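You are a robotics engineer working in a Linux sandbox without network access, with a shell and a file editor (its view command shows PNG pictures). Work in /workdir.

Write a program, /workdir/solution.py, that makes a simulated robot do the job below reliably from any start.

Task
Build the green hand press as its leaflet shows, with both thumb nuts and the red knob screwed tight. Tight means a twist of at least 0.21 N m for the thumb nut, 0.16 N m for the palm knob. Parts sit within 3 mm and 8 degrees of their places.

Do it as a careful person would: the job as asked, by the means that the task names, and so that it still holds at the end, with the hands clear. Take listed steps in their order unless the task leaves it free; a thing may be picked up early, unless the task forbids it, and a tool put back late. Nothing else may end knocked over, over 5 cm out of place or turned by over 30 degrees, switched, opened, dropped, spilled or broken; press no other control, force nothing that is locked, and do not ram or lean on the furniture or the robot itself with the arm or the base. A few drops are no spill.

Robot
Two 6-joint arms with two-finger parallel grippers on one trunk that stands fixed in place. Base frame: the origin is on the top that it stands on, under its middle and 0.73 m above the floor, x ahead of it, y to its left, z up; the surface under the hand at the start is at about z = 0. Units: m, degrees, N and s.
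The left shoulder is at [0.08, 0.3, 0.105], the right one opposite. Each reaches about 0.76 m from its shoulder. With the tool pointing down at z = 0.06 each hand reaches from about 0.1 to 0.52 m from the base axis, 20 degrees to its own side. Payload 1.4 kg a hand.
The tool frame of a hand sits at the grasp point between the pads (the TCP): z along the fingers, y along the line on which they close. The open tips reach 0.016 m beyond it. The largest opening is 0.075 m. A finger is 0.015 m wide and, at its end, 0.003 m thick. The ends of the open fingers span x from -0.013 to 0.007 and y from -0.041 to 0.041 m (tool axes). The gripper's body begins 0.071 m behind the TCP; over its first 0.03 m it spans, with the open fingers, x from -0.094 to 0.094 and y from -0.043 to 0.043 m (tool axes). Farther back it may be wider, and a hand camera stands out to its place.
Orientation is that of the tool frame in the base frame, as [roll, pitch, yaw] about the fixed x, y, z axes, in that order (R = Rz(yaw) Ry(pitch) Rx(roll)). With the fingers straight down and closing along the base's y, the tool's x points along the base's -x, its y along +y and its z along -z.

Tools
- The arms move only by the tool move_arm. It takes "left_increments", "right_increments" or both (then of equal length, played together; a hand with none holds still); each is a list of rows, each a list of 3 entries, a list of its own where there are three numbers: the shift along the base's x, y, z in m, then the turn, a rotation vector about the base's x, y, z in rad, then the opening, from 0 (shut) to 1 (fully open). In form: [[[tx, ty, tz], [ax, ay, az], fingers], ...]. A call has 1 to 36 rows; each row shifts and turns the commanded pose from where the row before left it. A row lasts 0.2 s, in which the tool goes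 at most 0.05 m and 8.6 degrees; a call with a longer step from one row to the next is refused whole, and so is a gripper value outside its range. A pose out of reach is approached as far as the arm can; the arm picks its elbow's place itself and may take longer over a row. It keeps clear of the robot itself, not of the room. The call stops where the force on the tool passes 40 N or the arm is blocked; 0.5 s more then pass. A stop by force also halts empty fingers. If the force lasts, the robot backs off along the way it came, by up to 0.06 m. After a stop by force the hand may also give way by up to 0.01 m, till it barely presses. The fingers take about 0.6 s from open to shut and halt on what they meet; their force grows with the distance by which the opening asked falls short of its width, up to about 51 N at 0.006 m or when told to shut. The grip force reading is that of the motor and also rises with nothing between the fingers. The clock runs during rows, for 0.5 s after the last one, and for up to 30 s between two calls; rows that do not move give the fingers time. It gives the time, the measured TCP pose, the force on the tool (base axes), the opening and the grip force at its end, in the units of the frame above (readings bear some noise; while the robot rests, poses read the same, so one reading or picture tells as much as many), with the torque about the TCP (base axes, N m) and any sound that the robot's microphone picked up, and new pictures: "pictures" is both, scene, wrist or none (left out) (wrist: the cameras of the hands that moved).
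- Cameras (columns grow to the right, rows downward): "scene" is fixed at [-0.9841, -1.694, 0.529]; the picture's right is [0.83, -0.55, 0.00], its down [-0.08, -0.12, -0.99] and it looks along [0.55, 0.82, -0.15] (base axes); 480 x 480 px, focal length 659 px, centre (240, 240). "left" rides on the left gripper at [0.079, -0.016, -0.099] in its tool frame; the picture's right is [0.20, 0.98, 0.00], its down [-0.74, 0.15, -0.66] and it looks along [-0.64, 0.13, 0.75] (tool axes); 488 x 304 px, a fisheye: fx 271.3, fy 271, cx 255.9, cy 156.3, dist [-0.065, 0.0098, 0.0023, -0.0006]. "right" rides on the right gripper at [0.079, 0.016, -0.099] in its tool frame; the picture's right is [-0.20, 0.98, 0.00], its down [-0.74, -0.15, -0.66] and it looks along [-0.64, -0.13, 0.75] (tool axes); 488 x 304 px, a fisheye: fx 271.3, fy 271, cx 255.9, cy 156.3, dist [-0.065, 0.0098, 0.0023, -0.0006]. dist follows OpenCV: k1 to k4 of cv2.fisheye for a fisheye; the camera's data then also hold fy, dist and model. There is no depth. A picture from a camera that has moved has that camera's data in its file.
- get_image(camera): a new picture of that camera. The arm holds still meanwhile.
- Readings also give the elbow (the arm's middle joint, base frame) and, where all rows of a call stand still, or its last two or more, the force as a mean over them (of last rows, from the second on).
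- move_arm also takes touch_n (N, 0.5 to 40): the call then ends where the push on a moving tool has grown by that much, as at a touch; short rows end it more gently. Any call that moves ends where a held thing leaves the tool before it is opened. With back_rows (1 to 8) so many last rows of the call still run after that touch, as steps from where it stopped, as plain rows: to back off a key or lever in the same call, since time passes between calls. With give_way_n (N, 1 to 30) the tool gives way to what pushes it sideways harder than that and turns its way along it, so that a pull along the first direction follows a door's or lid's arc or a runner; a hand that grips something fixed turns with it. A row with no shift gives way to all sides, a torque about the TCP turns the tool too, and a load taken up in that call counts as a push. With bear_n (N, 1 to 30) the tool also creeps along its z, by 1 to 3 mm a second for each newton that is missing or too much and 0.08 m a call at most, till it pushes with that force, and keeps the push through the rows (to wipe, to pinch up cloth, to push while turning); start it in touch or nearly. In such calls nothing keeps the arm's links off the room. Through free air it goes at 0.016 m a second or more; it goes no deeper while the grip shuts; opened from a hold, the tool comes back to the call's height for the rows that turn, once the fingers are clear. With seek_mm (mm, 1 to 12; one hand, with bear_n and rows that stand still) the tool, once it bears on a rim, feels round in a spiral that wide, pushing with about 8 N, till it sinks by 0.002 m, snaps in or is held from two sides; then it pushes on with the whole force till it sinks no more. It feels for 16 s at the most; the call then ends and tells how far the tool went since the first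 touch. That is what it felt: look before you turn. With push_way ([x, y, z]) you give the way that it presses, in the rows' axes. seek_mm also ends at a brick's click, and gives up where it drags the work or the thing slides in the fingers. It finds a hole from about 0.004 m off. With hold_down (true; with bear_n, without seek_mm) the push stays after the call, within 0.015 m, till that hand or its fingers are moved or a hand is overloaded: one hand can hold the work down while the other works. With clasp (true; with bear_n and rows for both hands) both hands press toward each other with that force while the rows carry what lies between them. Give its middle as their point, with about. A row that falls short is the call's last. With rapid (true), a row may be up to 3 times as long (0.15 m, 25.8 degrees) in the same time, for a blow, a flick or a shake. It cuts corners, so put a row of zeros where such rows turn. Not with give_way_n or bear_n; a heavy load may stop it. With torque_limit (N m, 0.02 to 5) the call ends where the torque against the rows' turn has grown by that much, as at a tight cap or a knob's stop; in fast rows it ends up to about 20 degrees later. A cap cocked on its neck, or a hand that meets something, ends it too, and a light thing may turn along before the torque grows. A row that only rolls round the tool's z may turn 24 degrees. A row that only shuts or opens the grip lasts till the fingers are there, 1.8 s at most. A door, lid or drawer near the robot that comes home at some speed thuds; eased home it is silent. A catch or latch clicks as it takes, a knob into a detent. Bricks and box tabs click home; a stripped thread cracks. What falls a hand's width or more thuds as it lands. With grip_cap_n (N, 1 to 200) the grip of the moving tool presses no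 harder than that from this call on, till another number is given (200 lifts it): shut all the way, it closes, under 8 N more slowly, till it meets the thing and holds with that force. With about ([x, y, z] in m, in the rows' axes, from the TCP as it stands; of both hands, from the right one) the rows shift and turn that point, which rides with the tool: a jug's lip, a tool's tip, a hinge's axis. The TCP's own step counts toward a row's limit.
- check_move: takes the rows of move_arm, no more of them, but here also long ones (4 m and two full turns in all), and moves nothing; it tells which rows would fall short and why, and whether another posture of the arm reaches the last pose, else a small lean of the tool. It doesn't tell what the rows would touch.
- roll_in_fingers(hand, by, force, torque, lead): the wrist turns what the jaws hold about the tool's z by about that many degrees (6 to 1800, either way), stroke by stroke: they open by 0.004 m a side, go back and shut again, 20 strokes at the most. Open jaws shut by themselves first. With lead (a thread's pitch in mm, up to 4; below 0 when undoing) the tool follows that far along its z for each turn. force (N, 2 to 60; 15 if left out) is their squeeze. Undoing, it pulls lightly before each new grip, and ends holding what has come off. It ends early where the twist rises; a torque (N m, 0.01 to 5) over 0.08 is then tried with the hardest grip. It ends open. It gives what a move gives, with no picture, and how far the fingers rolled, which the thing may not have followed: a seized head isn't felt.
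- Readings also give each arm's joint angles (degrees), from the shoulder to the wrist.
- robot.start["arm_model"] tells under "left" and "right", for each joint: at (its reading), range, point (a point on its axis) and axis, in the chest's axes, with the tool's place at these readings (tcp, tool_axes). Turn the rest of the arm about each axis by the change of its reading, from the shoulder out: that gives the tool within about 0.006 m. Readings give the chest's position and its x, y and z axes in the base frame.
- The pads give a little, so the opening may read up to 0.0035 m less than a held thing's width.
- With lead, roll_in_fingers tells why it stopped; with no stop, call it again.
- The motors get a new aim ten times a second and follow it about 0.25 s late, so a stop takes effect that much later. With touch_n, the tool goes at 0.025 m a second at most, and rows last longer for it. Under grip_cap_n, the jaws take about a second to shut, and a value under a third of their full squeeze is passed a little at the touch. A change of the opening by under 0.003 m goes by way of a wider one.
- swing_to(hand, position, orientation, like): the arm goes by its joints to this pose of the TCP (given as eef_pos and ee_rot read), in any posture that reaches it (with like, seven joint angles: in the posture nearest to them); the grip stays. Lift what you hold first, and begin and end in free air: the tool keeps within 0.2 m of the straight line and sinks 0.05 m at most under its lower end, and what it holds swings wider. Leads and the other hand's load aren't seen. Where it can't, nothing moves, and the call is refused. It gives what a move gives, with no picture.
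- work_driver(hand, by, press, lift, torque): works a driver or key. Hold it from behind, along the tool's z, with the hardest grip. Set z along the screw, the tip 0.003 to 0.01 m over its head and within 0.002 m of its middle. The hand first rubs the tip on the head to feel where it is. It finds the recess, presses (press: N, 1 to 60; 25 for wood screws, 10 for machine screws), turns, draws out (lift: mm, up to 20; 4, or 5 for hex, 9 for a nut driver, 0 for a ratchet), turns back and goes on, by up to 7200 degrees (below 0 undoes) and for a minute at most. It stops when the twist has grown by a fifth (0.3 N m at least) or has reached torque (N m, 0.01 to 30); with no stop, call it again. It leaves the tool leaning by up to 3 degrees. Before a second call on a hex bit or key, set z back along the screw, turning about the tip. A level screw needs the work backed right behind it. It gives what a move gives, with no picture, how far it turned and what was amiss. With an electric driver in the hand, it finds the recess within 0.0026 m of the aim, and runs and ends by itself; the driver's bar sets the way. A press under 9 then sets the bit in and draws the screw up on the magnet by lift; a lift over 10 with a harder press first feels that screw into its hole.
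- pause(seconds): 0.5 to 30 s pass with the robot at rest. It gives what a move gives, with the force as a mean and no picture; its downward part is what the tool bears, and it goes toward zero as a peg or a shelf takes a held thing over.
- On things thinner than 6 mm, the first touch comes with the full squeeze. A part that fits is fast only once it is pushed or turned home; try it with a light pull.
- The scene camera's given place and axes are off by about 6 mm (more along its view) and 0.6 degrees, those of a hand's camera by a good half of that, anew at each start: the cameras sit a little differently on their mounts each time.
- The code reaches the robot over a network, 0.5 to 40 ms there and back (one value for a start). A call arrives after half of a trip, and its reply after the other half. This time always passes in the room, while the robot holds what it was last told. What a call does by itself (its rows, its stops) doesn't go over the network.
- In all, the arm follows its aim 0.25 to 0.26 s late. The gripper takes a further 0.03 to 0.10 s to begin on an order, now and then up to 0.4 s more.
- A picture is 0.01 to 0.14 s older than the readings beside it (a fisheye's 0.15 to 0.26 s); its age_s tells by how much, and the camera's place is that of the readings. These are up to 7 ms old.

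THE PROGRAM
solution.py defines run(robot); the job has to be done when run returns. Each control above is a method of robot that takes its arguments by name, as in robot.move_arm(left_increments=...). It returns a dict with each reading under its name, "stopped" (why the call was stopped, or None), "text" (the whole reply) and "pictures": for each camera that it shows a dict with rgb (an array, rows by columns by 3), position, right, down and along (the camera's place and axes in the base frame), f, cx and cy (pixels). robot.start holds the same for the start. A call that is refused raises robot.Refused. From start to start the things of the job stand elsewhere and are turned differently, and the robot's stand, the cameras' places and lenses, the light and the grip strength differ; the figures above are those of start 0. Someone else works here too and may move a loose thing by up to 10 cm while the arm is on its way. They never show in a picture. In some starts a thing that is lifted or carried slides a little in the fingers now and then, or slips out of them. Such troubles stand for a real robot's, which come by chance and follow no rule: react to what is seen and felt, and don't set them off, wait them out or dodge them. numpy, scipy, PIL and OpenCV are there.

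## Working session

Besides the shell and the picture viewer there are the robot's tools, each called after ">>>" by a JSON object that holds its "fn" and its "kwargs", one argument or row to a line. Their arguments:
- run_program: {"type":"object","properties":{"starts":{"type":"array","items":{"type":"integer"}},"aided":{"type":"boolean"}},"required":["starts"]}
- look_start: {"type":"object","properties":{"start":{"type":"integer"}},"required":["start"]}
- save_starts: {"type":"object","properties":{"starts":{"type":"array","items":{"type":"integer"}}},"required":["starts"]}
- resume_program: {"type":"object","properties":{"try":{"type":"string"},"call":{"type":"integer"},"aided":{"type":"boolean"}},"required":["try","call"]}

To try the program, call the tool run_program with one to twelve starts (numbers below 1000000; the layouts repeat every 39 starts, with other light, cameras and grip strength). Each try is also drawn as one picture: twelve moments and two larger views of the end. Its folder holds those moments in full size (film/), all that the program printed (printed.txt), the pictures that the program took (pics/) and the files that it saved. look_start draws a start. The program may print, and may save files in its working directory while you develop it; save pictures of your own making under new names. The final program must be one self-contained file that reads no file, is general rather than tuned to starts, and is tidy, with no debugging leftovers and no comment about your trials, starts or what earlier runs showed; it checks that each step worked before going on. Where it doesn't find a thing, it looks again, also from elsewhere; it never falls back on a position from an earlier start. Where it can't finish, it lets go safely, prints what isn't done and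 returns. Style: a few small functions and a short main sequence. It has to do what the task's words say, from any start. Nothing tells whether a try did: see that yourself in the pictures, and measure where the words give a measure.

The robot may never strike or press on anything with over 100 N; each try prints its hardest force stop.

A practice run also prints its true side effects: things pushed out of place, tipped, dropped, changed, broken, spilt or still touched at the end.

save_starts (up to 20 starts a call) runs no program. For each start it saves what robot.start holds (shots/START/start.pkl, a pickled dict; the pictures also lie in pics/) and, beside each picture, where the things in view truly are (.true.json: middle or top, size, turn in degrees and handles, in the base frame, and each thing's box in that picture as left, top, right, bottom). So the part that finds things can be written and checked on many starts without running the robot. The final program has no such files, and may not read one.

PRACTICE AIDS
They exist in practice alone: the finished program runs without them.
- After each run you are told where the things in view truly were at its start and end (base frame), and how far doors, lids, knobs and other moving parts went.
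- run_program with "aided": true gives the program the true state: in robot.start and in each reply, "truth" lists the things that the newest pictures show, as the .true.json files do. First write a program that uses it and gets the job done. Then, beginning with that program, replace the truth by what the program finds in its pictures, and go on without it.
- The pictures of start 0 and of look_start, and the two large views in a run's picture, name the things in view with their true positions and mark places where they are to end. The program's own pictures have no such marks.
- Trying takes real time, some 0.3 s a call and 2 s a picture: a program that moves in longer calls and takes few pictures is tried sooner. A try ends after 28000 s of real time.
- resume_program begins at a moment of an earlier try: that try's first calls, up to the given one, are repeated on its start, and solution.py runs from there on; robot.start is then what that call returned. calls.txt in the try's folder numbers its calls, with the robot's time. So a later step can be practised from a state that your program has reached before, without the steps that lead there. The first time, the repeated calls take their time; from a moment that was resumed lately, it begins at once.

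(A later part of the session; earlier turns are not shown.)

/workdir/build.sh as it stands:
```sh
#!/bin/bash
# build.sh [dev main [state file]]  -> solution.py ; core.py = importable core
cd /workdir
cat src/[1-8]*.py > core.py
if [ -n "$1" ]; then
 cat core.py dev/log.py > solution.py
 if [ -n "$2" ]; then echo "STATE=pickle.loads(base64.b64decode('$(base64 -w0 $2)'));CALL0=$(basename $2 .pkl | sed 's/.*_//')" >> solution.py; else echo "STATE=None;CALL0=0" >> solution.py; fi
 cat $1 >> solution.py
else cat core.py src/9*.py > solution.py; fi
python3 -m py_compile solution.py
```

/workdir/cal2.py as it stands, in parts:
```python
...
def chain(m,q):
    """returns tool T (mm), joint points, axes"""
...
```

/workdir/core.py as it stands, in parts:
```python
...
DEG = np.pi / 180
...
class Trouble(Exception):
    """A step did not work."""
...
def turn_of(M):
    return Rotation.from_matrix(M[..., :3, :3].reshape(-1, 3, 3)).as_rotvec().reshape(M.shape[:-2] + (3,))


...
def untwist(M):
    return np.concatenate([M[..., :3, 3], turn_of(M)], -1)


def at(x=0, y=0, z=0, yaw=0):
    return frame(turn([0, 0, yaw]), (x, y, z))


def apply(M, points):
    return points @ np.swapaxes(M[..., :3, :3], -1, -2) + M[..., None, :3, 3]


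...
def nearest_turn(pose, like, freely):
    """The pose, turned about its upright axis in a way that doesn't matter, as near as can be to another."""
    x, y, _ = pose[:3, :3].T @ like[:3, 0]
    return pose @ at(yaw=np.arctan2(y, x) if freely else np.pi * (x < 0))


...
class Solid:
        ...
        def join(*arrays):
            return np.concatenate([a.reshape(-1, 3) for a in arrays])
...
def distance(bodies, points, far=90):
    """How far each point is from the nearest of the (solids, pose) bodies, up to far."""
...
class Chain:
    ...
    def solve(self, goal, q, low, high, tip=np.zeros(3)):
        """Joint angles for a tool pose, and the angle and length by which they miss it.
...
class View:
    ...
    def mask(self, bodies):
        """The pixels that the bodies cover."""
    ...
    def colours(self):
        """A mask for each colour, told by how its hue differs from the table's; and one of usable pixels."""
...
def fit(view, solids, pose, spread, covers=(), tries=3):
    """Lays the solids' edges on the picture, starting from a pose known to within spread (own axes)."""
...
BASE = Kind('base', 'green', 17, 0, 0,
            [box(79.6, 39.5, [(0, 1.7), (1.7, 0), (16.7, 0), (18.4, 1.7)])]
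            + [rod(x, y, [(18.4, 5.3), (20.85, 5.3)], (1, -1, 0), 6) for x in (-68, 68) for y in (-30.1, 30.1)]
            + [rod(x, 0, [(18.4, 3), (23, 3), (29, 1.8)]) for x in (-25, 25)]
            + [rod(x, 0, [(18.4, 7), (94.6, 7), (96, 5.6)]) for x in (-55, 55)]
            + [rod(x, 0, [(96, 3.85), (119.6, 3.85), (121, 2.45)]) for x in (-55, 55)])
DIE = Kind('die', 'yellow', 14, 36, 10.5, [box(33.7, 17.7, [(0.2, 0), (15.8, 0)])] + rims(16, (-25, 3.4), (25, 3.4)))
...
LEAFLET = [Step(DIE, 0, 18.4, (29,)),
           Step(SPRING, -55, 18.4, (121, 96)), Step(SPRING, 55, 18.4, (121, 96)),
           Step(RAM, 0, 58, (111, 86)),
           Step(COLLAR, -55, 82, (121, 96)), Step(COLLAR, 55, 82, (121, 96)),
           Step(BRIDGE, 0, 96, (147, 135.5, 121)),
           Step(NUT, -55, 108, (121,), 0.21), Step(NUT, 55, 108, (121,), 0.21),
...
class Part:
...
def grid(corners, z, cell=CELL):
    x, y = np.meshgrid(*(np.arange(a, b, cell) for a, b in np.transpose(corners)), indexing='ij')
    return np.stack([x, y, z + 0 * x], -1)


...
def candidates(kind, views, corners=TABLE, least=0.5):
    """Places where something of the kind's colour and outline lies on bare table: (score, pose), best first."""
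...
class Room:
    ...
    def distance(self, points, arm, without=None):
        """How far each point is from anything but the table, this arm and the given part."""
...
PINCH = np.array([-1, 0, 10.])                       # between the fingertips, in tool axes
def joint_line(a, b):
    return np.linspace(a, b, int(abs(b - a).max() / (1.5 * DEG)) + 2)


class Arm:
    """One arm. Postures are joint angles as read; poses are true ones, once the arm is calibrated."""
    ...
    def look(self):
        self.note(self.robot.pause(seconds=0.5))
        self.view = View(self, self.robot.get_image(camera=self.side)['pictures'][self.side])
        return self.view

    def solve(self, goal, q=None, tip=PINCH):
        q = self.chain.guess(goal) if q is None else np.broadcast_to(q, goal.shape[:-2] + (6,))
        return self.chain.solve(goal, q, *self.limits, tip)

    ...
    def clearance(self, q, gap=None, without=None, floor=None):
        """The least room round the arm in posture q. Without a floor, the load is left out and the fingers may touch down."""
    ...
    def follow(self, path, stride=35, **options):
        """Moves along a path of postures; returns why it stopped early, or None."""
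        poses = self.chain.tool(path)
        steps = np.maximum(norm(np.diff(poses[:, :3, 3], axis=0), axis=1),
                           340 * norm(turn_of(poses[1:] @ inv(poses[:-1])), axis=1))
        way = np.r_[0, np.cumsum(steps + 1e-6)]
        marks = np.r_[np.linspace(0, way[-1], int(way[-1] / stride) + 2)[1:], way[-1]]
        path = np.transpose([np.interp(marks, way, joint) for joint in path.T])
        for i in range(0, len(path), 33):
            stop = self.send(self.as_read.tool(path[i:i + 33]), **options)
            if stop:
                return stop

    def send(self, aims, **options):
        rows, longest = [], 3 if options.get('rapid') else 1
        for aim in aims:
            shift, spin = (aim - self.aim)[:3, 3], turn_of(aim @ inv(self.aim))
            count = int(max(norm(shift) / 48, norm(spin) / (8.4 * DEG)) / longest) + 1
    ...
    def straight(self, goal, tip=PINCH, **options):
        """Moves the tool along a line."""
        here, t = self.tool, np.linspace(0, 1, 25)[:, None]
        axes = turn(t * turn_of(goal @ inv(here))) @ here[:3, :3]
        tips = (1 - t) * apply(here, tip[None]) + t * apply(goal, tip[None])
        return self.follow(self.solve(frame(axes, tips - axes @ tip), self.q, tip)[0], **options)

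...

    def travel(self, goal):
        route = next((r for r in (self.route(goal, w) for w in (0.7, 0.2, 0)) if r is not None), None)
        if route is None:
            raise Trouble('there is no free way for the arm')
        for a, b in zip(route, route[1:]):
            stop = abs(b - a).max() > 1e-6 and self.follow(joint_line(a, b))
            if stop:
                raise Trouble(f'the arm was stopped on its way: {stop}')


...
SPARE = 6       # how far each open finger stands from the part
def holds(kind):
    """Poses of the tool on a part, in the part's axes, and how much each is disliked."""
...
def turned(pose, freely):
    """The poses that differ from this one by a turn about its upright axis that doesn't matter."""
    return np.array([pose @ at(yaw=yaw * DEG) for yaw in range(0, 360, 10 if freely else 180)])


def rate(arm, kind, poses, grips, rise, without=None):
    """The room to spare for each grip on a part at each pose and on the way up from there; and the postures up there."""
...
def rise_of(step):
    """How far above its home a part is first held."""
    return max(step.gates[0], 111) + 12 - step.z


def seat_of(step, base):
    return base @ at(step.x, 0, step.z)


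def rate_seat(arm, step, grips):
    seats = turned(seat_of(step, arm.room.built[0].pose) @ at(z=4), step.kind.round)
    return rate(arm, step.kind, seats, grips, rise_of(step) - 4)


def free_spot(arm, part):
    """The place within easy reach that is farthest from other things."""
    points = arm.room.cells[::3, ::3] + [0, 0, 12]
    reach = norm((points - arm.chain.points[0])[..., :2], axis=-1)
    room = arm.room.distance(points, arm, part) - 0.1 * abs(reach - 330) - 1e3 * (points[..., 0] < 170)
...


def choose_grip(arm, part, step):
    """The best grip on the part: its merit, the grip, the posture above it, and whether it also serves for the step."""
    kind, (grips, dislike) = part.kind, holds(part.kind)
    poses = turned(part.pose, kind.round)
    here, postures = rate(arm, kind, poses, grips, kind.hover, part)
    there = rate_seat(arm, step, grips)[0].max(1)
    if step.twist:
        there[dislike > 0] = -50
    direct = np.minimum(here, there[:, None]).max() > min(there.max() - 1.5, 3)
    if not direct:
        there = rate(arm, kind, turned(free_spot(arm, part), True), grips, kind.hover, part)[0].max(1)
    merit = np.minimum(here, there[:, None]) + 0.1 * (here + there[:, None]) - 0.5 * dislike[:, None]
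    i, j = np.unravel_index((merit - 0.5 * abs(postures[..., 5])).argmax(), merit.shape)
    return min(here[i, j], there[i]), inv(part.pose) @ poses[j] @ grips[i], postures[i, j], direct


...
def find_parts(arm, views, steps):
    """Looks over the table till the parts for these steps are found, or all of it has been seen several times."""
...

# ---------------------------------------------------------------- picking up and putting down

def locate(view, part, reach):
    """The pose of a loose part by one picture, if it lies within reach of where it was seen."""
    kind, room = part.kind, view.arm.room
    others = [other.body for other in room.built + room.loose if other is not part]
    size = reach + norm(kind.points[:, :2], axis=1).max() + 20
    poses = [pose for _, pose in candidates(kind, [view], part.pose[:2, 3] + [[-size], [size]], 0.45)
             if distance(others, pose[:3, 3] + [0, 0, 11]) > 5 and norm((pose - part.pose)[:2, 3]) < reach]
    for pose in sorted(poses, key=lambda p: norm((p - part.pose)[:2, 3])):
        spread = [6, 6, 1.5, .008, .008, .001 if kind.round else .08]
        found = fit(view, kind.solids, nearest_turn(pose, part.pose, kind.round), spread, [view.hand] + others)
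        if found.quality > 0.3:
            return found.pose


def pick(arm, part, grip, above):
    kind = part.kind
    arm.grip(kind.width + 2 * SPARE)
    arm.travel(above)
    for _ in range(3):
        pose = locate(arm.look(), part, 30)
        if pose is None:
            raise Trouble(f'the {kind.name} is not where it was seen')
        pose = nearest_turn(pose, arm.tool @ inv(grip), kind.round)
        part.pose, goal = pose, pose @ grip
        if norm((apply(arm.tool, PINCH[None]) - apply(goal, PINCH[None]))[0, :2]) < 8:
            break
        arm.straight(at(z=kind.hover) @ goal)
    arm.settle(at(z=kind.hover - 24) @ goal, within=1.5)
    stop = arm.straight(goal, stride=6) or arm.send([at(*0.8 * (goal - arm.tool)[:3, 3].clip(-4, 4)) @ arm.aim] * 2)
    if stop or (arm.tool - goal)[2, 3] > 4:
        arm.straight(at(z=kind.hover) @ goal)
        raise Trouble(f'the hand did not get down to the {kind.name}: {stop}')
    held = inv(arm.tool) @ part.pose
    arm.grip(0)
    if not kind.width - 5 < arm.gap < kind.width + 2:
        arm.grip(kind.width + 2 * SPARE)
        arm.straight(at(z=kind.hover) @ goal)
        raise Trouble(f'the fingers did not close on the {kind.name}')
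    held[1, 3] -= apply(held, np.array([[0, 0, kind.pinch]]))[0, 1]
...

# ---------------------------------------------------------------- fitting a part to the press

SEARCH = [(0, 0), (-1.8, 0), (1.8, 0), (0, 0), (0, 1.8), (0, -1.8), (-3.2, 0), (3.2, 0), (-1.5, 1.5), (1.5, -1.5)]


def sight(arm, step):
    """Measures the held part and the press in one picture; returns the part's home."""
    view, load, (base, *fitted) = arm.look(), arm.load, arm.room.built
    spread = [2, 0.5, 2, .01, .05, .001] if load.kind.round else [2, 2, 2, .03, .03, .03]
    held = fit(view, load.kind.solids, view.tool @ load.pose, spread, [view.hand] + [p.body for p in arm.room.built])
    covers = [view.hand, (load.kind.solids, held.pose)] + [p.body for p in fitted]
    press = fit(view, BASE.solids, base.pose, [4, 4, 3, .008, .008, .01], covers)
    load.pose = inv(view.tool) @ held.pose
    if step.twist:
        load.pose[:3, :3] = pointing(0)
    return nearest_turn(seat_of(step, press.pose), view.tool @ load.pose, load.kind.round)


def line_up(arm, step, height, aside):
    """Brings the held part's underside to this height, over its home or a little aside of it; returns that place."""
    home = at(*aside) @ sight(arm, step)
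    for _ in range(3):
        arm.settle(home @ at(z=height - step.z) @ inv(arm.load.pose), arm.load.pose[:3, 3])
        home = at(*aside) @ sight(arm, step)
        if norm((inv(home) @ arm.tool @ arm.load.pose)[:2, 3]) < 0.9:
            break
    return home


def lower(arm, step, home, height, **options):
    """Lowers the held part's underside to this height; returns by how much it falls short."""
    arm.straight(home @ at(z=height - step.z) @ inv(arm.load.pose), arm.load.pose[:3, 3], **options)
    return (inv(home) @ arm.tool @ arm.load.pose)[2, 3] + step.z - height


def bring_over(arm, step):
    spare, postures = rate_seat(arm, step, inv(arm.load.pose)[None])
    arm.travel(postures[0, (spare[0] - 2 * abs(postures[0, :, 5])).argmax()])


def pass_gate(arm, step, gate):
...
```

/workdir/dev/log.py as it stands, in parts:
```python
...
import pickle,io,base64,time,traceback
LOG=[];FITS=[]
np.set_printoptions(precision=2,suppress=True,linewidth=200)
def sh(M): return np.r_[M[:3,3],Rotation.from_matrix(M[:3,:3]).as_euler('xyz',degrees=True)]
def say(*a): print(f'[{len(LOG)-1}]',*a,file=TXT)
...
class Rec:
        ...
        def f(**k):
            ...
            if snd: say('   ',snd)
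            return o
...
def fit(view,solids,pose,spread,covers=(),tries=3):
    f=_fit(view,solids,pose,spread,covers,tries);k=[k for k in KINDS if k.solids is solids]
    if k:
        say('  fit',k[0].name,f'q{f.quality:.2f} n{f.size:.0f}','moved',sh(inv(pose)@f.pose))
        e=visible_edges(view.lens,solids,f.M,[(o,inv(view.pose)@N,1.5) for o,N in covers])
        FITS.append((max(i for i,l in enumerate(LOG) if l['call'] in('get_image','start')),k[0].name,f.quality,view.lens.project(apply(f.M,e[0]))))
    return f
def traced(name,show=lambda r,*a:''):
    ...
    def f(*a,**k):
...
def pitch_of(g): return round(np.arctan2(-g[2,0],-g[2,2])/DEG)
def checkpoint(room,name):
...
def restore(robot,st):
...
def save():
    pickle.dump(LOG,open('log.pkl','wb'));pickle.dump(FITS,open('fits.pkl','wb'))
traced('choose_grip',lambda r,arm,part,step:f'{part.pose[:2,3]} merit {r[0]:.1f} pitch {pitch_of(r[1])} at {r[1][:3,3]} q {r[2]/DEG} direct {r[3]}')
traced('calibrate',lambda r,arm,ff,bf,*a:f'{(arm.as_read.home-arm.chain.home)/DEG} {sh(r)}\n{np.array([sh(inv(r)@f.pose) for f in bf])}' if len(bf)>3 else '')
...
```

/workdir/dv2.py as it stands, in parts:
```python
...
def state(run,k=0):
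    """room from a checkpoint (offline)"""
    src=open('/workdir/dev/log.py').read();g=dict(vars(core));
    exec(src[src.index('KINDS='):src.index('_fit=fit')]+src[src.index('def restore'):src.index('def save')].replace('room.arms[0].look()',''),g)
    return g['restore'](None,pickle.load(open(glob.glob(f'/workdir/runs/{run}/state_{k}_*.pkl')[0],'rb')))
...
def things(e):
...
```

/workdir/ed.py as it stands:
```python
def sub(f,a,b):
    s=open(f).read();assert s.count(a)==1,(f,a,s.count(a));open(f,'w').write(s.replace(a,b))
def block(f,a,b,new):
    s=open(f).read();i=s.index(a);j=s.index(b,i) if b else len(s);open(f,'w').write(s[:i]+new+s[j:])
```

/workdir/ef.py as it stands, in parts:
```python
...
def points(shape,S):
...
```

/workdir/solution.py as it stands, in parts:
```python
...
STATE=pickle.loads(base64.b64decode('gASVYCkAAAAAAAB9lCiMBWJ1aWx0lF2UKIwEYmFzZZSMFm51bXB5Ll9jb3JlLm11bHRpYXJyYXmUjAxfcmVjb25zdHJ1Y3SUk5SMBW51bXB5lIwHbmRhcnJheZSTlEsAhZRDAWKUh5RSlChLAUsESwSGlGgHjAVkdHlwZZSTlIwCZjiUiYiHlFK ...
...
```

```bash
cd /workdir; python3 - <<'E'
from ed import *
sub('src/50_arm.py','''        if stop:
            self.aim = reached
        return stop
''','''        if stop:
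            self.aim = reached
        if self.load and self.gap < self.load.kind.width - 5:
            name, self.load = self.load.kind.name, None
            raise Trouble(f'the {name} slipped out of the fingers')
        return stop
''')
block('src/50_arm.py','    def travel(self, goal):',None,'''    def climb(self, q):
        """Postures that lead straight up from q, as far as there is room, till the hand is over all loose things."""
        tool = self.chain.tool(q)
        lowest = apply(tool @ self.load.pose, self.load.kind.points)[:, 2].min() if self.load else tool[2, 3] - 16
        path = self.solve(np.array([at(z=z) @ tool for z in np.arange(0, max(105 - lowest, 1), 10)]), q)[0]
        room = self.clearance(path, floor=0)
        return path[:1 + np.cumprod(room[1:] > min(room[0], 10) - 1.5).sum()]

    def pass_along(self, path):
        stop = abs(path[-1] - path[0]).max() > 1e-6 and self.follow(path)
        if stop:
            raise Trouble(f'the arm was stopped on its way: {stop}')

    def travel(self, goal):
        self.pass_along(self.climb(self.q))
        route = next((r for r in (self.route(goal, w) for w in (0.7, 0.2, 0)) if r is not None), None)
        if route is None:
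            raise Trouble('there is no free way for the arm')
        for a, b in zip(route, route[1:]):
            self.pass_along(joint_line(a, b))

''')
sub('src/60_plan.py','''    there = rate_seat(arm, step, grips)[0].max(1)
    if step.twist:
        there[dislike > 0] = -50
''','''    there = np.sort(rate_seat(arm, step, grips)[0])[:, -18 if step.twist else -1]    # a screw needs room to be turned
''')
sub('src/60_plan.py','''    merit = np.minimum(here, there[:, None]) + 0.1 * (here + there[:, None]) - 0.5 * dislike[:, None]''',
'''    merit = np.minimum(here, there[:, None]) + 0.1 * (here + there[:, None]) - (3 if step.twist else 0.5) * dislike[:, None]''')
open('src/80_work.py','w').write('''# ---------------------------------------------------------------- picking up and putting down

def locate(view, part, reach):
    """The pose of a loose part by one picture, if it lies within reach of where it was seen."""
    kind, room = part.kind, view.arm.room
    others = [other.body for other in room.built + room.loose if other is not part]
    size = reach + norm(kind.points[:, :2], axis=1).max() + 20
    poses = [pose for _, pose in candidates(kind, [view], part.pose[:2, 3] + [[-size], [size]], 0.45)
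             if distance(others, pose[:3, 3] + [0, 0, 11]) > 5 and norm((pose - part.pose)[:2, 3]) < reach]
    for pose in sorted(poses, key=lambda p: norm((p - part.pose)[:2, 3])):
        spread = [6, 6, 1.5, .008, .008, .001 if kind.round else .08]
        found = fit(view, kind.solids, nearest_turn(pose, part.pose, kind.round), spread, [view.hand] + others)
        if found.quality > 0.3:
            return nearest_turn(found.pose, part.pose, kind.round)
    raise Trouble(f'the {kind.name} is not where it was seen')


def approach(arm, part, above):
    """Looks at the part from high over it; if it lies as expected, comes down to the posture above it."""
    expected, descent = part.pose, arm.climb(above)[::-1]
    arm.travel(descent[0])
    part.pose = locate(arm.look(), part, 130)
    if norm(apply(part.pose, part.kind.points) - apply(expected, part.kind.points), axis=1).max() > 12:
        return False
    arm.pass_along(descent)
    return True


def pick(arm, part, grip):
    kind = part.kind
    for _ in range(3):
        part.pose = nearest_turn(locate(arm.look(), part, 30), arm.tool @ inv(grip), kind.round)
        goal = part.pose @ grip
        if norm((apply(arm.tool, PINCH[None]) - apply(goal, PINCH[None]))[0, :2]) < 14:
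            break
        arm.straight(at(z=kind.hover) @ goal)
    arm.settle(at(z=kind.hover - 24) @ goal, within=1.5)
    stop = arm.straight(goal, stride=6) or arm.send([at(*0.8 * (goal - arm.tool)[:3, 3].clip(-4, 4)) @ arm.aim] * 2)
    if stop or (arm.tool - goal)[2, 3] > 4:
        arm.straight(at(z=kind.hover) @ goal)
        raise Trouble(f'the hand did not get down to the {kind.name}: {stop}')
    held = inv(arm.tool) @ part.pose
    arm.grip(0, grip_cap_n=200)
    if not kind.width - 5 < arm.gap < kind.width + 2:
        arm.grip(kind.width + 2 * SPARE)
        arm.straight(at(z=kind.hover) @ goal)
        raise Trouble(f'the fingers did not close on the {kind.name}')
    held[1, 3] -= apply(held, np.array([[0, 0, kind.pinch]]))[0, 1]
    arm.load = Part(kind, held)
    arm.room.loose.remove(part)
    arm.straight(at(z=kind.hover) @ goal)


def let_go(arm, rise):
    """Opens the fingers and lifts them clear; returns the part as it was left."""
    part, arm.load = Part(arm.load.kind, arm.tool @ arm.load.pose), None
    arm.grip(part.kind.width + 2 * SPARE)
    arm.straight(at(z=rise) @ arm.tool)
    return part


def put_down(arm):
    """Sets what the hand holds on a free spot of the table."""
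    kind, grips = arm.load.kind, inv(arm.load.pose)[None]
    spots = turned(free_spot(arm, None), True)
    spare, postures = rate(arm, kind, spots, grips, kind.hover)
    best = (spare[0] - 3 * abs(postures[0, :, 5])).argmax()
    descent = arm.climb(postures[0, best])[::-1]
    arm.travel(descent[0])
    arm.pass_along(descent)
    arm.straight(at(z=8) @ spots[best] @ grips[0], stride=12)
    arm.straight(at(z=-5) @ spots[best] @ grips[0], stride=2, touch_n=5)
    arm.room.loose.append(let_go(arm, kind.hover))


def fetch(arm, step):
    """Picks up a part for the step, in a grip that serves to fit it."""
    arm.grip(step.kind.width + 2 * SPARE)
    for _ in range(6):
        options = [(*choose_grip(arm, part, step), part) for part in arm.room.loose if part.kind is step.kind]
        if not options:
            raise Trouble(f'no {step.kind.name} was found')
        merit, grip, above, direct, part = max(options, key=lambda o: o[0] + 20 * o[3])
        if merit < -3:
            raise Trouble(f'the {step.kind.name} is out of reach')
        if approach(arm, part, above):
            pick(arm, part, grip)
            if direct:
                return
            put_down(arm)
    raise Trouble(f'no good grip on the {step.kind.name}')


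''')
open('src/85_fit.py','w').write('''# ---------------------------------------------------------------- fitting a part to the press

def fit_press(view, covers):
    base, *fitted = view.arm.room.built
    return fit(view, BASE.solids, base.pose, [4, 4, 3, .008, .008, .01], [view.hand] + covers + [p.body for p in fitted]).pose


def sight(arm, step):
    """Measures the held part and the press in one picture; returns the part's home."""
    view, load = arm.look(), arm.load
    covers = [view.hand] + [part.body for part in arm.room.built]
    stayed, slid = [2, 0.5, 2, .001, .001, .001], [5, 0.5, 5, .01, .15, .001]
    if not load.kind.round:
        stayed, slid = [2, 2, 2, .03, .03, .03], [5, 5, 5, .1, .1, .1]
    stayed, slid = (fit(view, load.kind.solids, view.tool @ load.pose, spread, covers) for spread in (stayed, slid))
    held = slid if slid.quality > stayed.quality + 0.15 else stayed
    load.pose = inv(view.tool) @ held.pose
    return nearest_turn(seat_of(step, fit_press(view, [(load.kind.solids, held.pose)])), held.pose, load.kind.round)


def offset(arm, home):
    """Where the held part is from its home, in the base's axes."""
    return (arm.tool @ arm.load.pose - home)[:3, 3]


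def line_up(arm, step, height, aside):
    """Brings the held part's underside to this height, over its home or a little aside of it; returns that place."""
    home = at(*aside) @ sight(arm, step)
    for _ in range(3):
        arm.settle(home @ at(z=height - step.z) @ inv(arm.load.pose), arm.load.pose[:3, 3])
        home = at(*aside) @ sight(arm, step)
        if norm(offset(arm, home)[:2]) < 0.9:
            break
    return home


def lower(arm, step, home, height, **options):
    """Lowers the held part's underside to this height; returns by how much it falls short."""
    arm.straight(home @ at(z=height - step.z) @ inv(arm.load.pose), arm.load.pose[:3, 3], **options)
    return offset(arm, home)[2] + step.z - height


def next_aside(misses):
    """Where a hole most likely is, from where it was seen, given the places where it was not."""
    spots = grid([(-6, -6), (6.1, 6.1)], 0, 0.25)[..., :2]
    chance = np.exp(-norm(spots, axis=-1) / 1.2)
    for miss in misses:
        chance *= 1 - 0.85 * np.exp(-(norm(spots - miss, axis=-1) / 1.4) ** 4)
    return spots.reshape(-1, 2)[cv2.GaussianBlur(chance, (0, 0), 3).argmax()]


def pass_gate(arm, step, gate, enters):
    """Takes the held part past a place where it can catch; if it does, tries again a little aside."""
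    misses = []
    for _ in range(16):
        aside = next_aside(misses)
        home = line_up(arm, step, gate + 3, aside)
        lower(arm, step, home, gate - 4, stride=2)
        misses.append(aside + offset(arm, home)[:2])
        if enters(home):
            return home
        lower(arm, step, home, gate + 6)
    raise Trouble(f'the {step.kind.name} did not go on')


def slide_on(arm, step):
    spare, postures = rate_seat(arm, step, inv(arm.load.pose)[None])
    arm.travel(postures[0, (spare[0] - 2 * abs(postures[0, :, 5])).argmax()])
    for gate in step.gates:
        home = pass_gate(arm, step, gate, lambda home: lower(arm, step, home, gate - 8, stride=2) < 2.5)
    if step.kind is not DIE:
        lower(arm, step, home, step.z - 3, stride=4, touch_n=15)
    if norm(offset(arm, sight(arm, step))) > 8:
        raise Trouble(f'the {step.kind.name} did not go home')


# ---------------------------------------------------------------- screwing

LEAD = 1.25 / 360       # mm a degree


def longest_stroke(arm, step):
    """The posture over the screw from which the hand can turn it farthest, and by how many degrees."""
    (spare,), (postures,) = rate_seat(arm, step, inv(arm.load.pose)[None])
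    good = (spare > min(spare.max() - 3, 4)) & (abs(postures[:, 5]) < 108 * DEG)
    runs = np.cumprod([np.roll(good, k) for k in range(22)], axis=0).sum(0)
    return postures[runs.argmax()], 10 * (runs.max() - 1)


def angle(arm, home):
    """By how many degrees the hand has turned clockwise from home."""
    x, y, _ = (inv(home) @ arm.tool @ arm.load.pose)[:3, 0]
    return (70 - np.arctan2(y, x) / DEG) % 360 - 70


def swivel(arm, home, degrees, rise, **options):
    """Turns the hand about the screw to this angle, and the place of its load to this height over home."""
    way = np.linspace((angle(arm, home), offset(arm, home)[2]), (degrees, rise), 25)
    goals = np.array([home @ at(z=z, yaw=-a * DEG) for a, z in way]) @ inv(arm.load.pose)
    return arm.follow(arm.solve(goals)[0], **options)


def catch_thread(arm, step, home):
    """Presses the held part onto the stud and turns it; tells by a light pull whether the thread has taken."""
    for depth in (8, 11, 14):
        if lower(arm, step, home, step.gates[0] - depth, stride=2) > 2.5:
            break
    rise = offset(arm, home)[2]
    swivel(arm, home, 60, rise - 3, stride=45)
    swivel(arm, home, 60, rise + 9, stride=4)
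    caught = offset(arm, home)[2] < rise + 5.5
    if caught:
        swivel(arm, home, 60, rise + 1, stride=4)
    else:
        swivel(arm, home, 0, rise + 10, stride=45)
    return caught


def regrip(arm, home, rise, force):
    arm.grip(arm.load.kind.width + 2 * SPARE)
    swivel(arm, home, 0, rise, stride=120, rapid=True)
    arm.grip(0, grip_cap_n=force)


def screw_on(arm, step):
    posture, stroke = longest_stroke(arm, step)
    arm.travel(posture)
    home = pass_gate(arm, step, step.gates[0], lambda home: catch_thread(arm, step, home))
    home, rise = at(*offset(arm, home)) @ home, 2.5
    for _ in range(int(12 * 360 / stroke)):
        regrip(arm, home, rise, 12)
        snug = swivel(arm, home, stroke, max(rise - stroke * LEAD, -4.5), stride=120, rapid=True, torque_limit=0.13)
        rise = max(rise - angle(arm, home) * LEAD, -4.5)
        if snug:
            regrip(arm, home, rise, 200)
            if swivel(arm, home, min(stroke, 90), rise, stride=12, torque_limit=step.twist + 0.15):
                return
    raise Trouble(f'the {step.kind.name} did not get tight')


# ---------------------------------------------------------------- checking the work

def in_place(view, step):
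    """Whether the picture shows the step's part at its home."""
    kind, built = step.kind, [part.body for part in view.arm.room.built]
    home = seat_of(step, fit_press(view, [(kind.solids, seat_of(step, built[0][1]))]))
    found = fit(view, kind.solids, home, [1, 1, 4, .01, .01, .001 if kind.round else .01], [view.hand] + built)
    shown = (view.mask([(kind.solids[:1], found.pose)]) > 0) & (view.mask([view.hand]) == 0)
    return found.quality, view.colours[kind.colour][shown].mean(), untwist(inv(home) @ found.pose)


''')
open('src/90_main.py','w').write('''# ---------------------------------------------------------------- the job

def back_off(arm):
    """Lifts the hand into free air, and sets down what it holds."""
    base = arm.room.built[0]
    if distance([base.body], arm.tool[:3, 3] * [1, 1, 0]) < 10:
        low = (arm.tool @ arm.load.pose)[2, 3] if arm.load else arm.tool[2, 3] - 16
        clear = 160 if len(arm.room.built) > 4 else 135
        if low < clear and arm.straight(at(z=clear - low) @ arm.tool, stride=4, touch_n=15) and arm.load:
            let_go(arm, clear - low)
    if arm.load:
        put_down(arm)


def do_step(arm, step):
    room = arm.room
    for attempt in range(5):
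        try:
            if attempt:
                back_off(arm)
                find_parts(arm, [], LEAFLET[len(room.built) - 1:])
            fetch(arm, step)
            (screw_on if step.twist else slide_on)(arm, step)
            let_go(arm, rise_of(step) + 10)
            in_place(arm.look(), step)
            room.built.append(Part(step.kind, seat_of(step, room.built[0].pose)))
            return
        except Trouble as trouble:
            print(trouble)
    raise Trouble(f'the {step.kind.name} could not be fitted')

''')
E
sed -i 's#cat src/\[1-8\]\*.py > core.py#cat src/[1-8]*.py src/90*.py > core.py#; s#cat core.py src/9\*.py#cat core.py src/99*.py#' build.sh
python3 - <<'E'
s=open('/workdir/dev/log.py').read()
s=s[:s.index("traced('choose_grip'")]
s=s.replace("""        say('  fit',k[0].name,f'q{f.quality:.2f} n{f.size:.0f}','moved',sh(inv(pose)@f.pose))
""","""        say('  fit',k[0].name,f'q{f.quality:.2f} n{f.size:.0f}','moved',sh(inv(pose)@f.pose));LAST.append((k[0].name,f.quality,f.size,f.pose,f.view.pose,np.array(spread)))
""").replace("LOG=[];FITS=[]","LOG=[];FITS=[];LAST=[];EV=[];_print=print")
s=s.replace("""    pickle.dump(LOG,open('log.pkl','wb'));""","""    pickle.dump(LOG,open('log.pkl','wb'));pickle.dump(EV,open('ev.pkl','wb'));""")
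s+='''
def print(*a,**k): say('PRINT',*a);_print(f'[{len(LOG)-1}]',*[str(x)[:110] for x in a],**k)
NAMES={'die':'brass die','ram':'press ram','bridge':'press bridge','spring':'return spring','collar':'stop collar','thumb nut':'thumb nut','knob':'palm knob'}
def true_near(kind,pose):
    t=next((l['o']['truth'] for l in LOG[::-1] if l['o'].get('truth') is not None),[]);t=t['things'] if isinstance(t,dict) else t
    t=[(np.array(x['centre'])*1000,x['yaw'],x['tilt']) for x in t if x['name']==NAMES[kind.name]]
    return min(t,key=lambda x:norm(x[0]-pose[:3,3])) if t else None
def last(k): return next(l['o'][k] for l in LOG[::-1] if k in l['o'])
def event(tag,arm,step,home,**k):
    pose=arm.tool@arm.load.pose;t=true_near(step.kind,pose)
    EV.append(dict(tag=tag,i=len(LOG)-1,step=LEAFLET.index(step),home=home,pose=pose,tool=arm.tool,true=t,force=arm.force,fits=LAST[-3:],clock=last('clock'),**k))
    return f"{sh(inv(home)@pose)+[0,0,step.z,0,0,0]} F {arm.force} true {t} t{last('clock')}"
traced('choose_grip',lambda r,arm,part,step:f'{part.kind.name} {part.pose[:2,3]} merit {r[0]:.1f} pitch {pitch_of(r[1])} at {r[1][:3,3]} q {r[2]/DEG} direct {r[3]}')
traced('calibrate',lambda r,arm,ff,bf,*a:f'{(arm.as_read.home-arm.chain.home)/DEG} {sh(r)}\\n{np.array([sh(inv(r)@f.pose) for f in bf])}' if len(bf)>5 else '')
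traced('find_parts',lambda r,arm,*a:f'wall {arm.room.wall} '+' '.join(f'{p.kind.name}{p.pose[:2,3]}' for p in arm.room.loose))
traced('locate',lambda r,view,part,reach:f'{sh(r)} true {true_near(part.kind,r)}')
traced('sight',lambda r,arm,step:event('sight',arm,step,r)+f' in hand {sh(arm.load.pose)} gap {arm.gap:.1f}')
traced('lower',lambda r,arm,step,home,h:f'to {h} short {r:.1f} '+event('lower',arm,step,home,h=h,short=r))
traced('next_aside',lambda r,m:f'{len(m)} {r}')
traced('pass_gate',lambda r,arm,step,gate,e:f'{step.kind.name} {gate}')
traced('swivel',lambda r,arm,home,d,rise:f"to {d} {rise:.1f}: {angle(arm,home):.0f} {offset(arm,home)} F {arm.force} T {last(arm.side+'_wrist_torque')} g {arm.gap:.1f}/{last(arm.side+'_finger_force')} {true_near(arm.load.kind,home)} t{last('clock')}")
traced('in_place',lambda r,view,step:f"{step.kind.name} {r} true {true_near(step.kind,seat_of(step,view.arm.room.built[0].pose))} t{last('clock')}")
traced('longest_stroke',lambda r,*a:f'{r[0]/DEG} {r[1]}')
for n in('pick','put_down','let_go','lookout'): traced(n)
_settle=Arm.settle
def settle(s,goal,tip=PINCH,*a,**k):
    n=len(LOG);r=_settle(s,goal,tip,*a,**k);say('    settle',len(LOG)-n,'left',(apply(s.tool,tip[None])-apply(goal,tip[None]))[0],turn_of(s.tool@inv(goal))/DEG,'F',s.force)
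    return r
Arm.settle=settle
'''
open('/workdir/dev/log.py','w').write(s)
E
cat > dev/s3.py <<'E'

def run(robot):
    robot=Rec(robot)
    try:
        room=restore(robot,STATE);a=room.arms[0];step=LEAFLET[7];H=[]
        global swivel
        _s=swivel
        def swivel(arm,home,d,rise,**k): H[:]=home,rise;return _s(arm,home,d,rise,**k)
        def torture():
            home,rise=H
            for cap in(8,15,25,200):
                say('CAP',cap);regrip(a,home,rise,cap)
                for d in(4,8,12,16,20,26,34,44): swivel(a,home,d,rise,stride=12)
            say('UNDO');regrip(a,home,rise,200)
            for d in(-4,-8,-12,-16,-20): swivel(a,home,d,rise,stride=12)
        screw_on(a,step);checkpoint(room,'tight');torture();let_go(a,40);in_place(a.look(),step);room.built.append(Part(step.kind,seat_of(step,room.built[0].pose)))
        step=LEAFLET[9];fetch(a,step);screw_on(a,step);checkpoint(room,'ktight');torture();let_go(a,40);in_place(a.look(),step)
    except Exception: traceback.print_exc(limit=-3)
    finally: save();print(time.process_time())
E
./build.sh dev/s3.py runs/019_start3/state_over7_395.pkl; python3 -m pyflakes solution.py 2>&1 | head
```

```text
python3.13: No module named pyflakes
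```

>>> {"fn": "resume_program", "kwargs": {
  "try": "019_start3",
  "call": 395,
  "aided": true
}}

```text
start 3: the program crashed; ended at 672 s after 2 calls; force stops 0; side effects: cp nut0 is still touched; picture: runs/023_start3/film.png
truly, at the start (base frame, m): brass die middle [0.411, 0.416, 0.008], turned -171.0 degrees; press ram middle [0.455, 0.293, 0.045], turned -108.0 degrees; press bridge middle [0.467, 0.009, 0.006], turned 69.0 degrees; return spring middle [0.258, 0.424, 0.025], turned -34.0 degrees; stop collar middle [0.277, 0.167, 0.006], turned 154.0 degrees; return spring middle [0.247, 0.296, 0.025], turned 141.0 degrees; stop collar middle [0.157, 0.193, 0.006], turned -45.0 degrees; thumb nut middle [0.426, 0.164, 0.007], turned 12.0 degrees; thumb nut middle [0.294, 0.028, 0.007], turned -142.0 degrees; palm knob middle [0.293, -0.115, 0.015], turned 149.0 degrees; separator drum middle [0.455, -0.254, 0.031], turned -86.0 degrees; orange rotor middle [0.273, -0.262, 0.013], turned -70.0 degrees; rotor nut middle [0.243, -0.357, 0.007], turned 90.0 degrees; catch cup middle [0.468, -0.482, 0.028], turned 90.0 degrees; gate rest middle [0.238, -0.452, 0.007], turned 0.0 degrees; hand press leaflet middle [0.626, 0.162, 0.133], turned -93.0 degrees
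truly, at the end (base frame, m): brass die middle [0.348, 0.188, 0.026], turned 90.0 degrees; press ram middle [0.348, 0.188, 0.103], turned -90.0 degrees; press bridge middle [0.348, 0.188, 0.102], turned 90.0 degrees; return spring middle [0.348, 0.133, 0.043], turned 45.0 degrees; stop collar middle [0.348, 0.133, 0.088], turned -140.0 degrees; return spring middle [0.348, 0.244, 0.043], turned -169.0 degrees; stop collar middle [0.348, 0.243, 0.088], turned -23.0 degrees; thumb nut middle [0.347, 0.132, 0.132], turned -59.0 degrees; thumb nut middle [0.294, 0.028, 0.007], turned -142.0 degrees; palm knob middle [0.293, -0.115, 0.015], turned 149.0 degrees; orange rotor middle [0.273, -0.262, 0.013], turned -70.0 degrees; rotor nut middle [0.243, -0.357, 0.007], turned 90.0 degrees; gate rest middle [0.238, -0.452, 0.007], turned 0.0 degrees; separator drum middle [0.455, -0.254, 0.031], turned -86.0 degrees; hand press leaflet middle [0.626, 0.162, 0.133], turned -93.0 degrees; catch cup middle [0.468, -0.482, 0.028], turned 90.0 degrees
            ~~~^^^^^^^^^^^^
  File "solution.py", line 1246, in say
    def say(*a): print(f'[{len(LOG)-1}]',*a,file=TXT)
                 ~~~~~^^^^^^^^^^^^^^^^^^^^^^^^^^^^^^^
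  File "solution.py", line 1292, in print
    def print(*a,**k): say('PRINT',*a);_print(f'[{len(LOG)-1}]',*[str(x)[:110] for x in a],**k)
                       ~~~^^^^^^^^^^^^
  File "solution.py", line 1246, in say
    def say(*a): print(f'[{len(LOG)-1}]',*a,file=TXT)
                 ~~~~~^^^^^^^^^^^^^^^^^^^^^^^^^^^^^^^
  File "solution.py", line 1292, in print
    def print(*a,**k): say('PRINT',*a);_print(f'[{len(LOG)-1}]',*[str(x)[:110] for x in a],**k)
                       ~~~^^^^^^^^^^^^
  File "solution.py", line 1246, in say
    def say(*a): print(f'[{len(LOG)-1}]',*a,file=TXT)
                 ~~~~~^^^^^^^^^^^^^^^^^^^^^^^^^^^^^^^
  File "solution.py", line 1292, in print
    def print(*a,**k): say('PRINT',*a);_print(f'[{len(LOG)-1}]',*[str(x)[:110] for x in a],**k)
                       ~~~^^^^^^^^^^^^
  File "solution.py", line 1246, in say
    def say(*a): print(f'[{len(LOG)-1}]',*a,file=TXT)
                 ~~~~~^^^^^^^^^^^^^^^^^^^^^^^^^^^^^^^
  File "solution.py", line 1292, in print
    def print(*a,**k): say('PRINT',*a);_print(f'[{len(LOG)-1}]',*[str(x)[:110] for x in a],**k)
                       ~~~^^^^^^^^^^^^
  File "solution.py", line 1246, in say
    def say(*a): print(f'[{len(LOG)-1}]',*a,file=TXT)
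                 ~~~~~^^^^^^^^^^^^^^^^^^^^^^^^^^^^^^^
  File "solution.py", line 1292, in print
    def print(*a,**k): say('PRINT',*a);_print(f'[{len(LOG)-1}]',*[str(x)[:110] for x in a],**k)
                       ~~~^^^^^^^^^^^^
  File "solution.py", line 1246, in say
    def say(*a): print(f'[{len(LOG)-1}]',*a,file=TXT)
                 ~~~~~^^^^^^^^^^^^^^^^^^^^^^^^^^^^^^^
  File "solution.py", line 1292, in print
    def print(*a,**k): say('PRINT',*a);_print(f'[{len(LOG)-1}]',*[str(x)[:110] for x in a],**k)
                       ~~~^^^^^^^^^^^^
  File "solution.py", line 1246, in say
    def say(*a): print(f'[{len(LOG)-1}]',*a,file=TXT)
                 ~~~~~^^^^^^^^^^^^^^^^^^^^^^^^^^^^^^^
  File "solution.py", line 1292, in print
    def print(*a,**k): say('PRINT',*a);_print(f'[{len(LOG)-1}]',*[str(x)[:110] for x in a],**k)
                       ~~~^^^^^^^^^^^^
  File "solution.py", line 1246, in say
    def say(*a): print(f'[{len(LOG)-1}]',*a,file=TXT)
                 ~~~~~^^^^^^^^^^^^^^^^^^^^^^^^^^^^^^^
RecursionError: maximum recursion depth exceeded
```

```bash
cd /workdir; grep -v "fit \|settle\|swivel to 0 " runs/023_start3/dev.txt | sed 's/array//g; s/  */ /g; s/ in hand.*//' | cut -c1-190 | head -150
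```

```text
(no output)
```

```bash
cd /workdir; sed -i "s/^def say(\*a): print(/def say(*a): _print(/" dev/log.py; ./build.sh dev/s3.py runs/019_start3/state_over7_395.pkl
```

```text
(no output)
```

>>> {"fn": "resume_program", "kwargs": {
  "try": "019_start3",
  "call": 395,
  "aided": true
}}

```text
start 3: the program ran to its end; ended at 1101 s after 252 calls; force stops 0; side effects: cp nut0 is still touched; picture: runs/024_start3/film.png
truly, at the start (base frame, m): brass die middle [0.411, 0.416, 0.008], turned -171.0 degrees; press ram middle [0.455, 0.293, 0.045], turned -108.0 degrees; press bridge middle [0.467, 0.009, 0.006], turned 69.0 degrees; return spring middle [0.258, 0.424, 0.025], turned -34.0 degrees; stop collar middle [0.277, 0.167, 0.006], turned 154.0 degrees; return spring middle [0.247, 0.296, 0.025], turned 141.0 degrees; stop collar middle [0.157, 0.193, 0.006], turned -45.0 degrees; thumb nut middle [0.426, 0.164, 0.007], turned 12.0 degrees; thumb nut middle [0.294, 0.028, 0.007], turned -142.0 degrees; palm knob middle [0.293, -0.115, 0.015], turned 149.0 degrees; separator drum middle [0.455, -0.254, 0.031], turned -86.0 degrees; orange rotor middle [0.273, -0.262, 0.013], turned -70.0 degrees; rotor nut middle [0.243, -0.357, 0.007], turned 90.0 degrees; catch cup middle [0.468, -0.482, 0.028], turned 90.0 degrees; gate rest middle [0.238, -0.452, 0.007], turned 0.0 degrees; hand press leaflet middle [0.626, 0.162, 0.133], turned -93.0 degrees
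truly, at the end (base frame, m): brass die middle [0.348, 0.188, 0.026], turned 90.0 degrees; press ram middle [0.348, 0.188, 0.103], turned -90.0 degrees; press bridge middle [0.348, 0.188, 0.102], turned 90.0 degrees; return spring middle [0.348, 0.133, 0.043], turned 45.0 degrees; stop collar middle [0.348, 0.133, 0.088], turned -140.0 degrees; stop collar middle [0.348, 0.243, 0.088], turned -23.0 degrees; thumb nut middle [0.35, 0.13, 0.134], turned 32.0 degrees; thumb nut middle [0.294, 0.028, 0.007], turned -142.0 degrees; palm knob middle [0.293, -0.115, 0.015], turned 149.0 degrees; orange rotor middle [0.273, -0.262, 0.013], turned -70.0 degrees; rotor nut middle [0.243, -0.357, 0.007], turned 90.0 degrees; gate rest middle [0.238, -0.452, 0.007], turned 0.0 degrees; hand press leaflet middle [0.626, 0.162, 0.133], turned -93.0 degrees; separator drum middle [0.455, -0.254, 0.031], turned -86.0 degrees; catch cup middle [0.468, -0.482, 0.028], turned 90.0 degrees; feed hopper middle [0.398, -0.587, 0.023], turned 90.0 degrees
Traceback (most recent call last):
  File "solution.py", line 1185, in screw_on
    home = pass_gate(arm, step, step.gates[0], lambda home: catch_thread(arm, step, home))
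  File "solution.py", line 1271, in f
    r=g(*a,**k);t=show(r,*a)
  File "solution.py", line 1120, in pass_gate
    raise Trouble(f'the {step.kind.name} did not go on')
<run_path>.Trouble: the thumb nut did not go on
[252] 23.031236096
```

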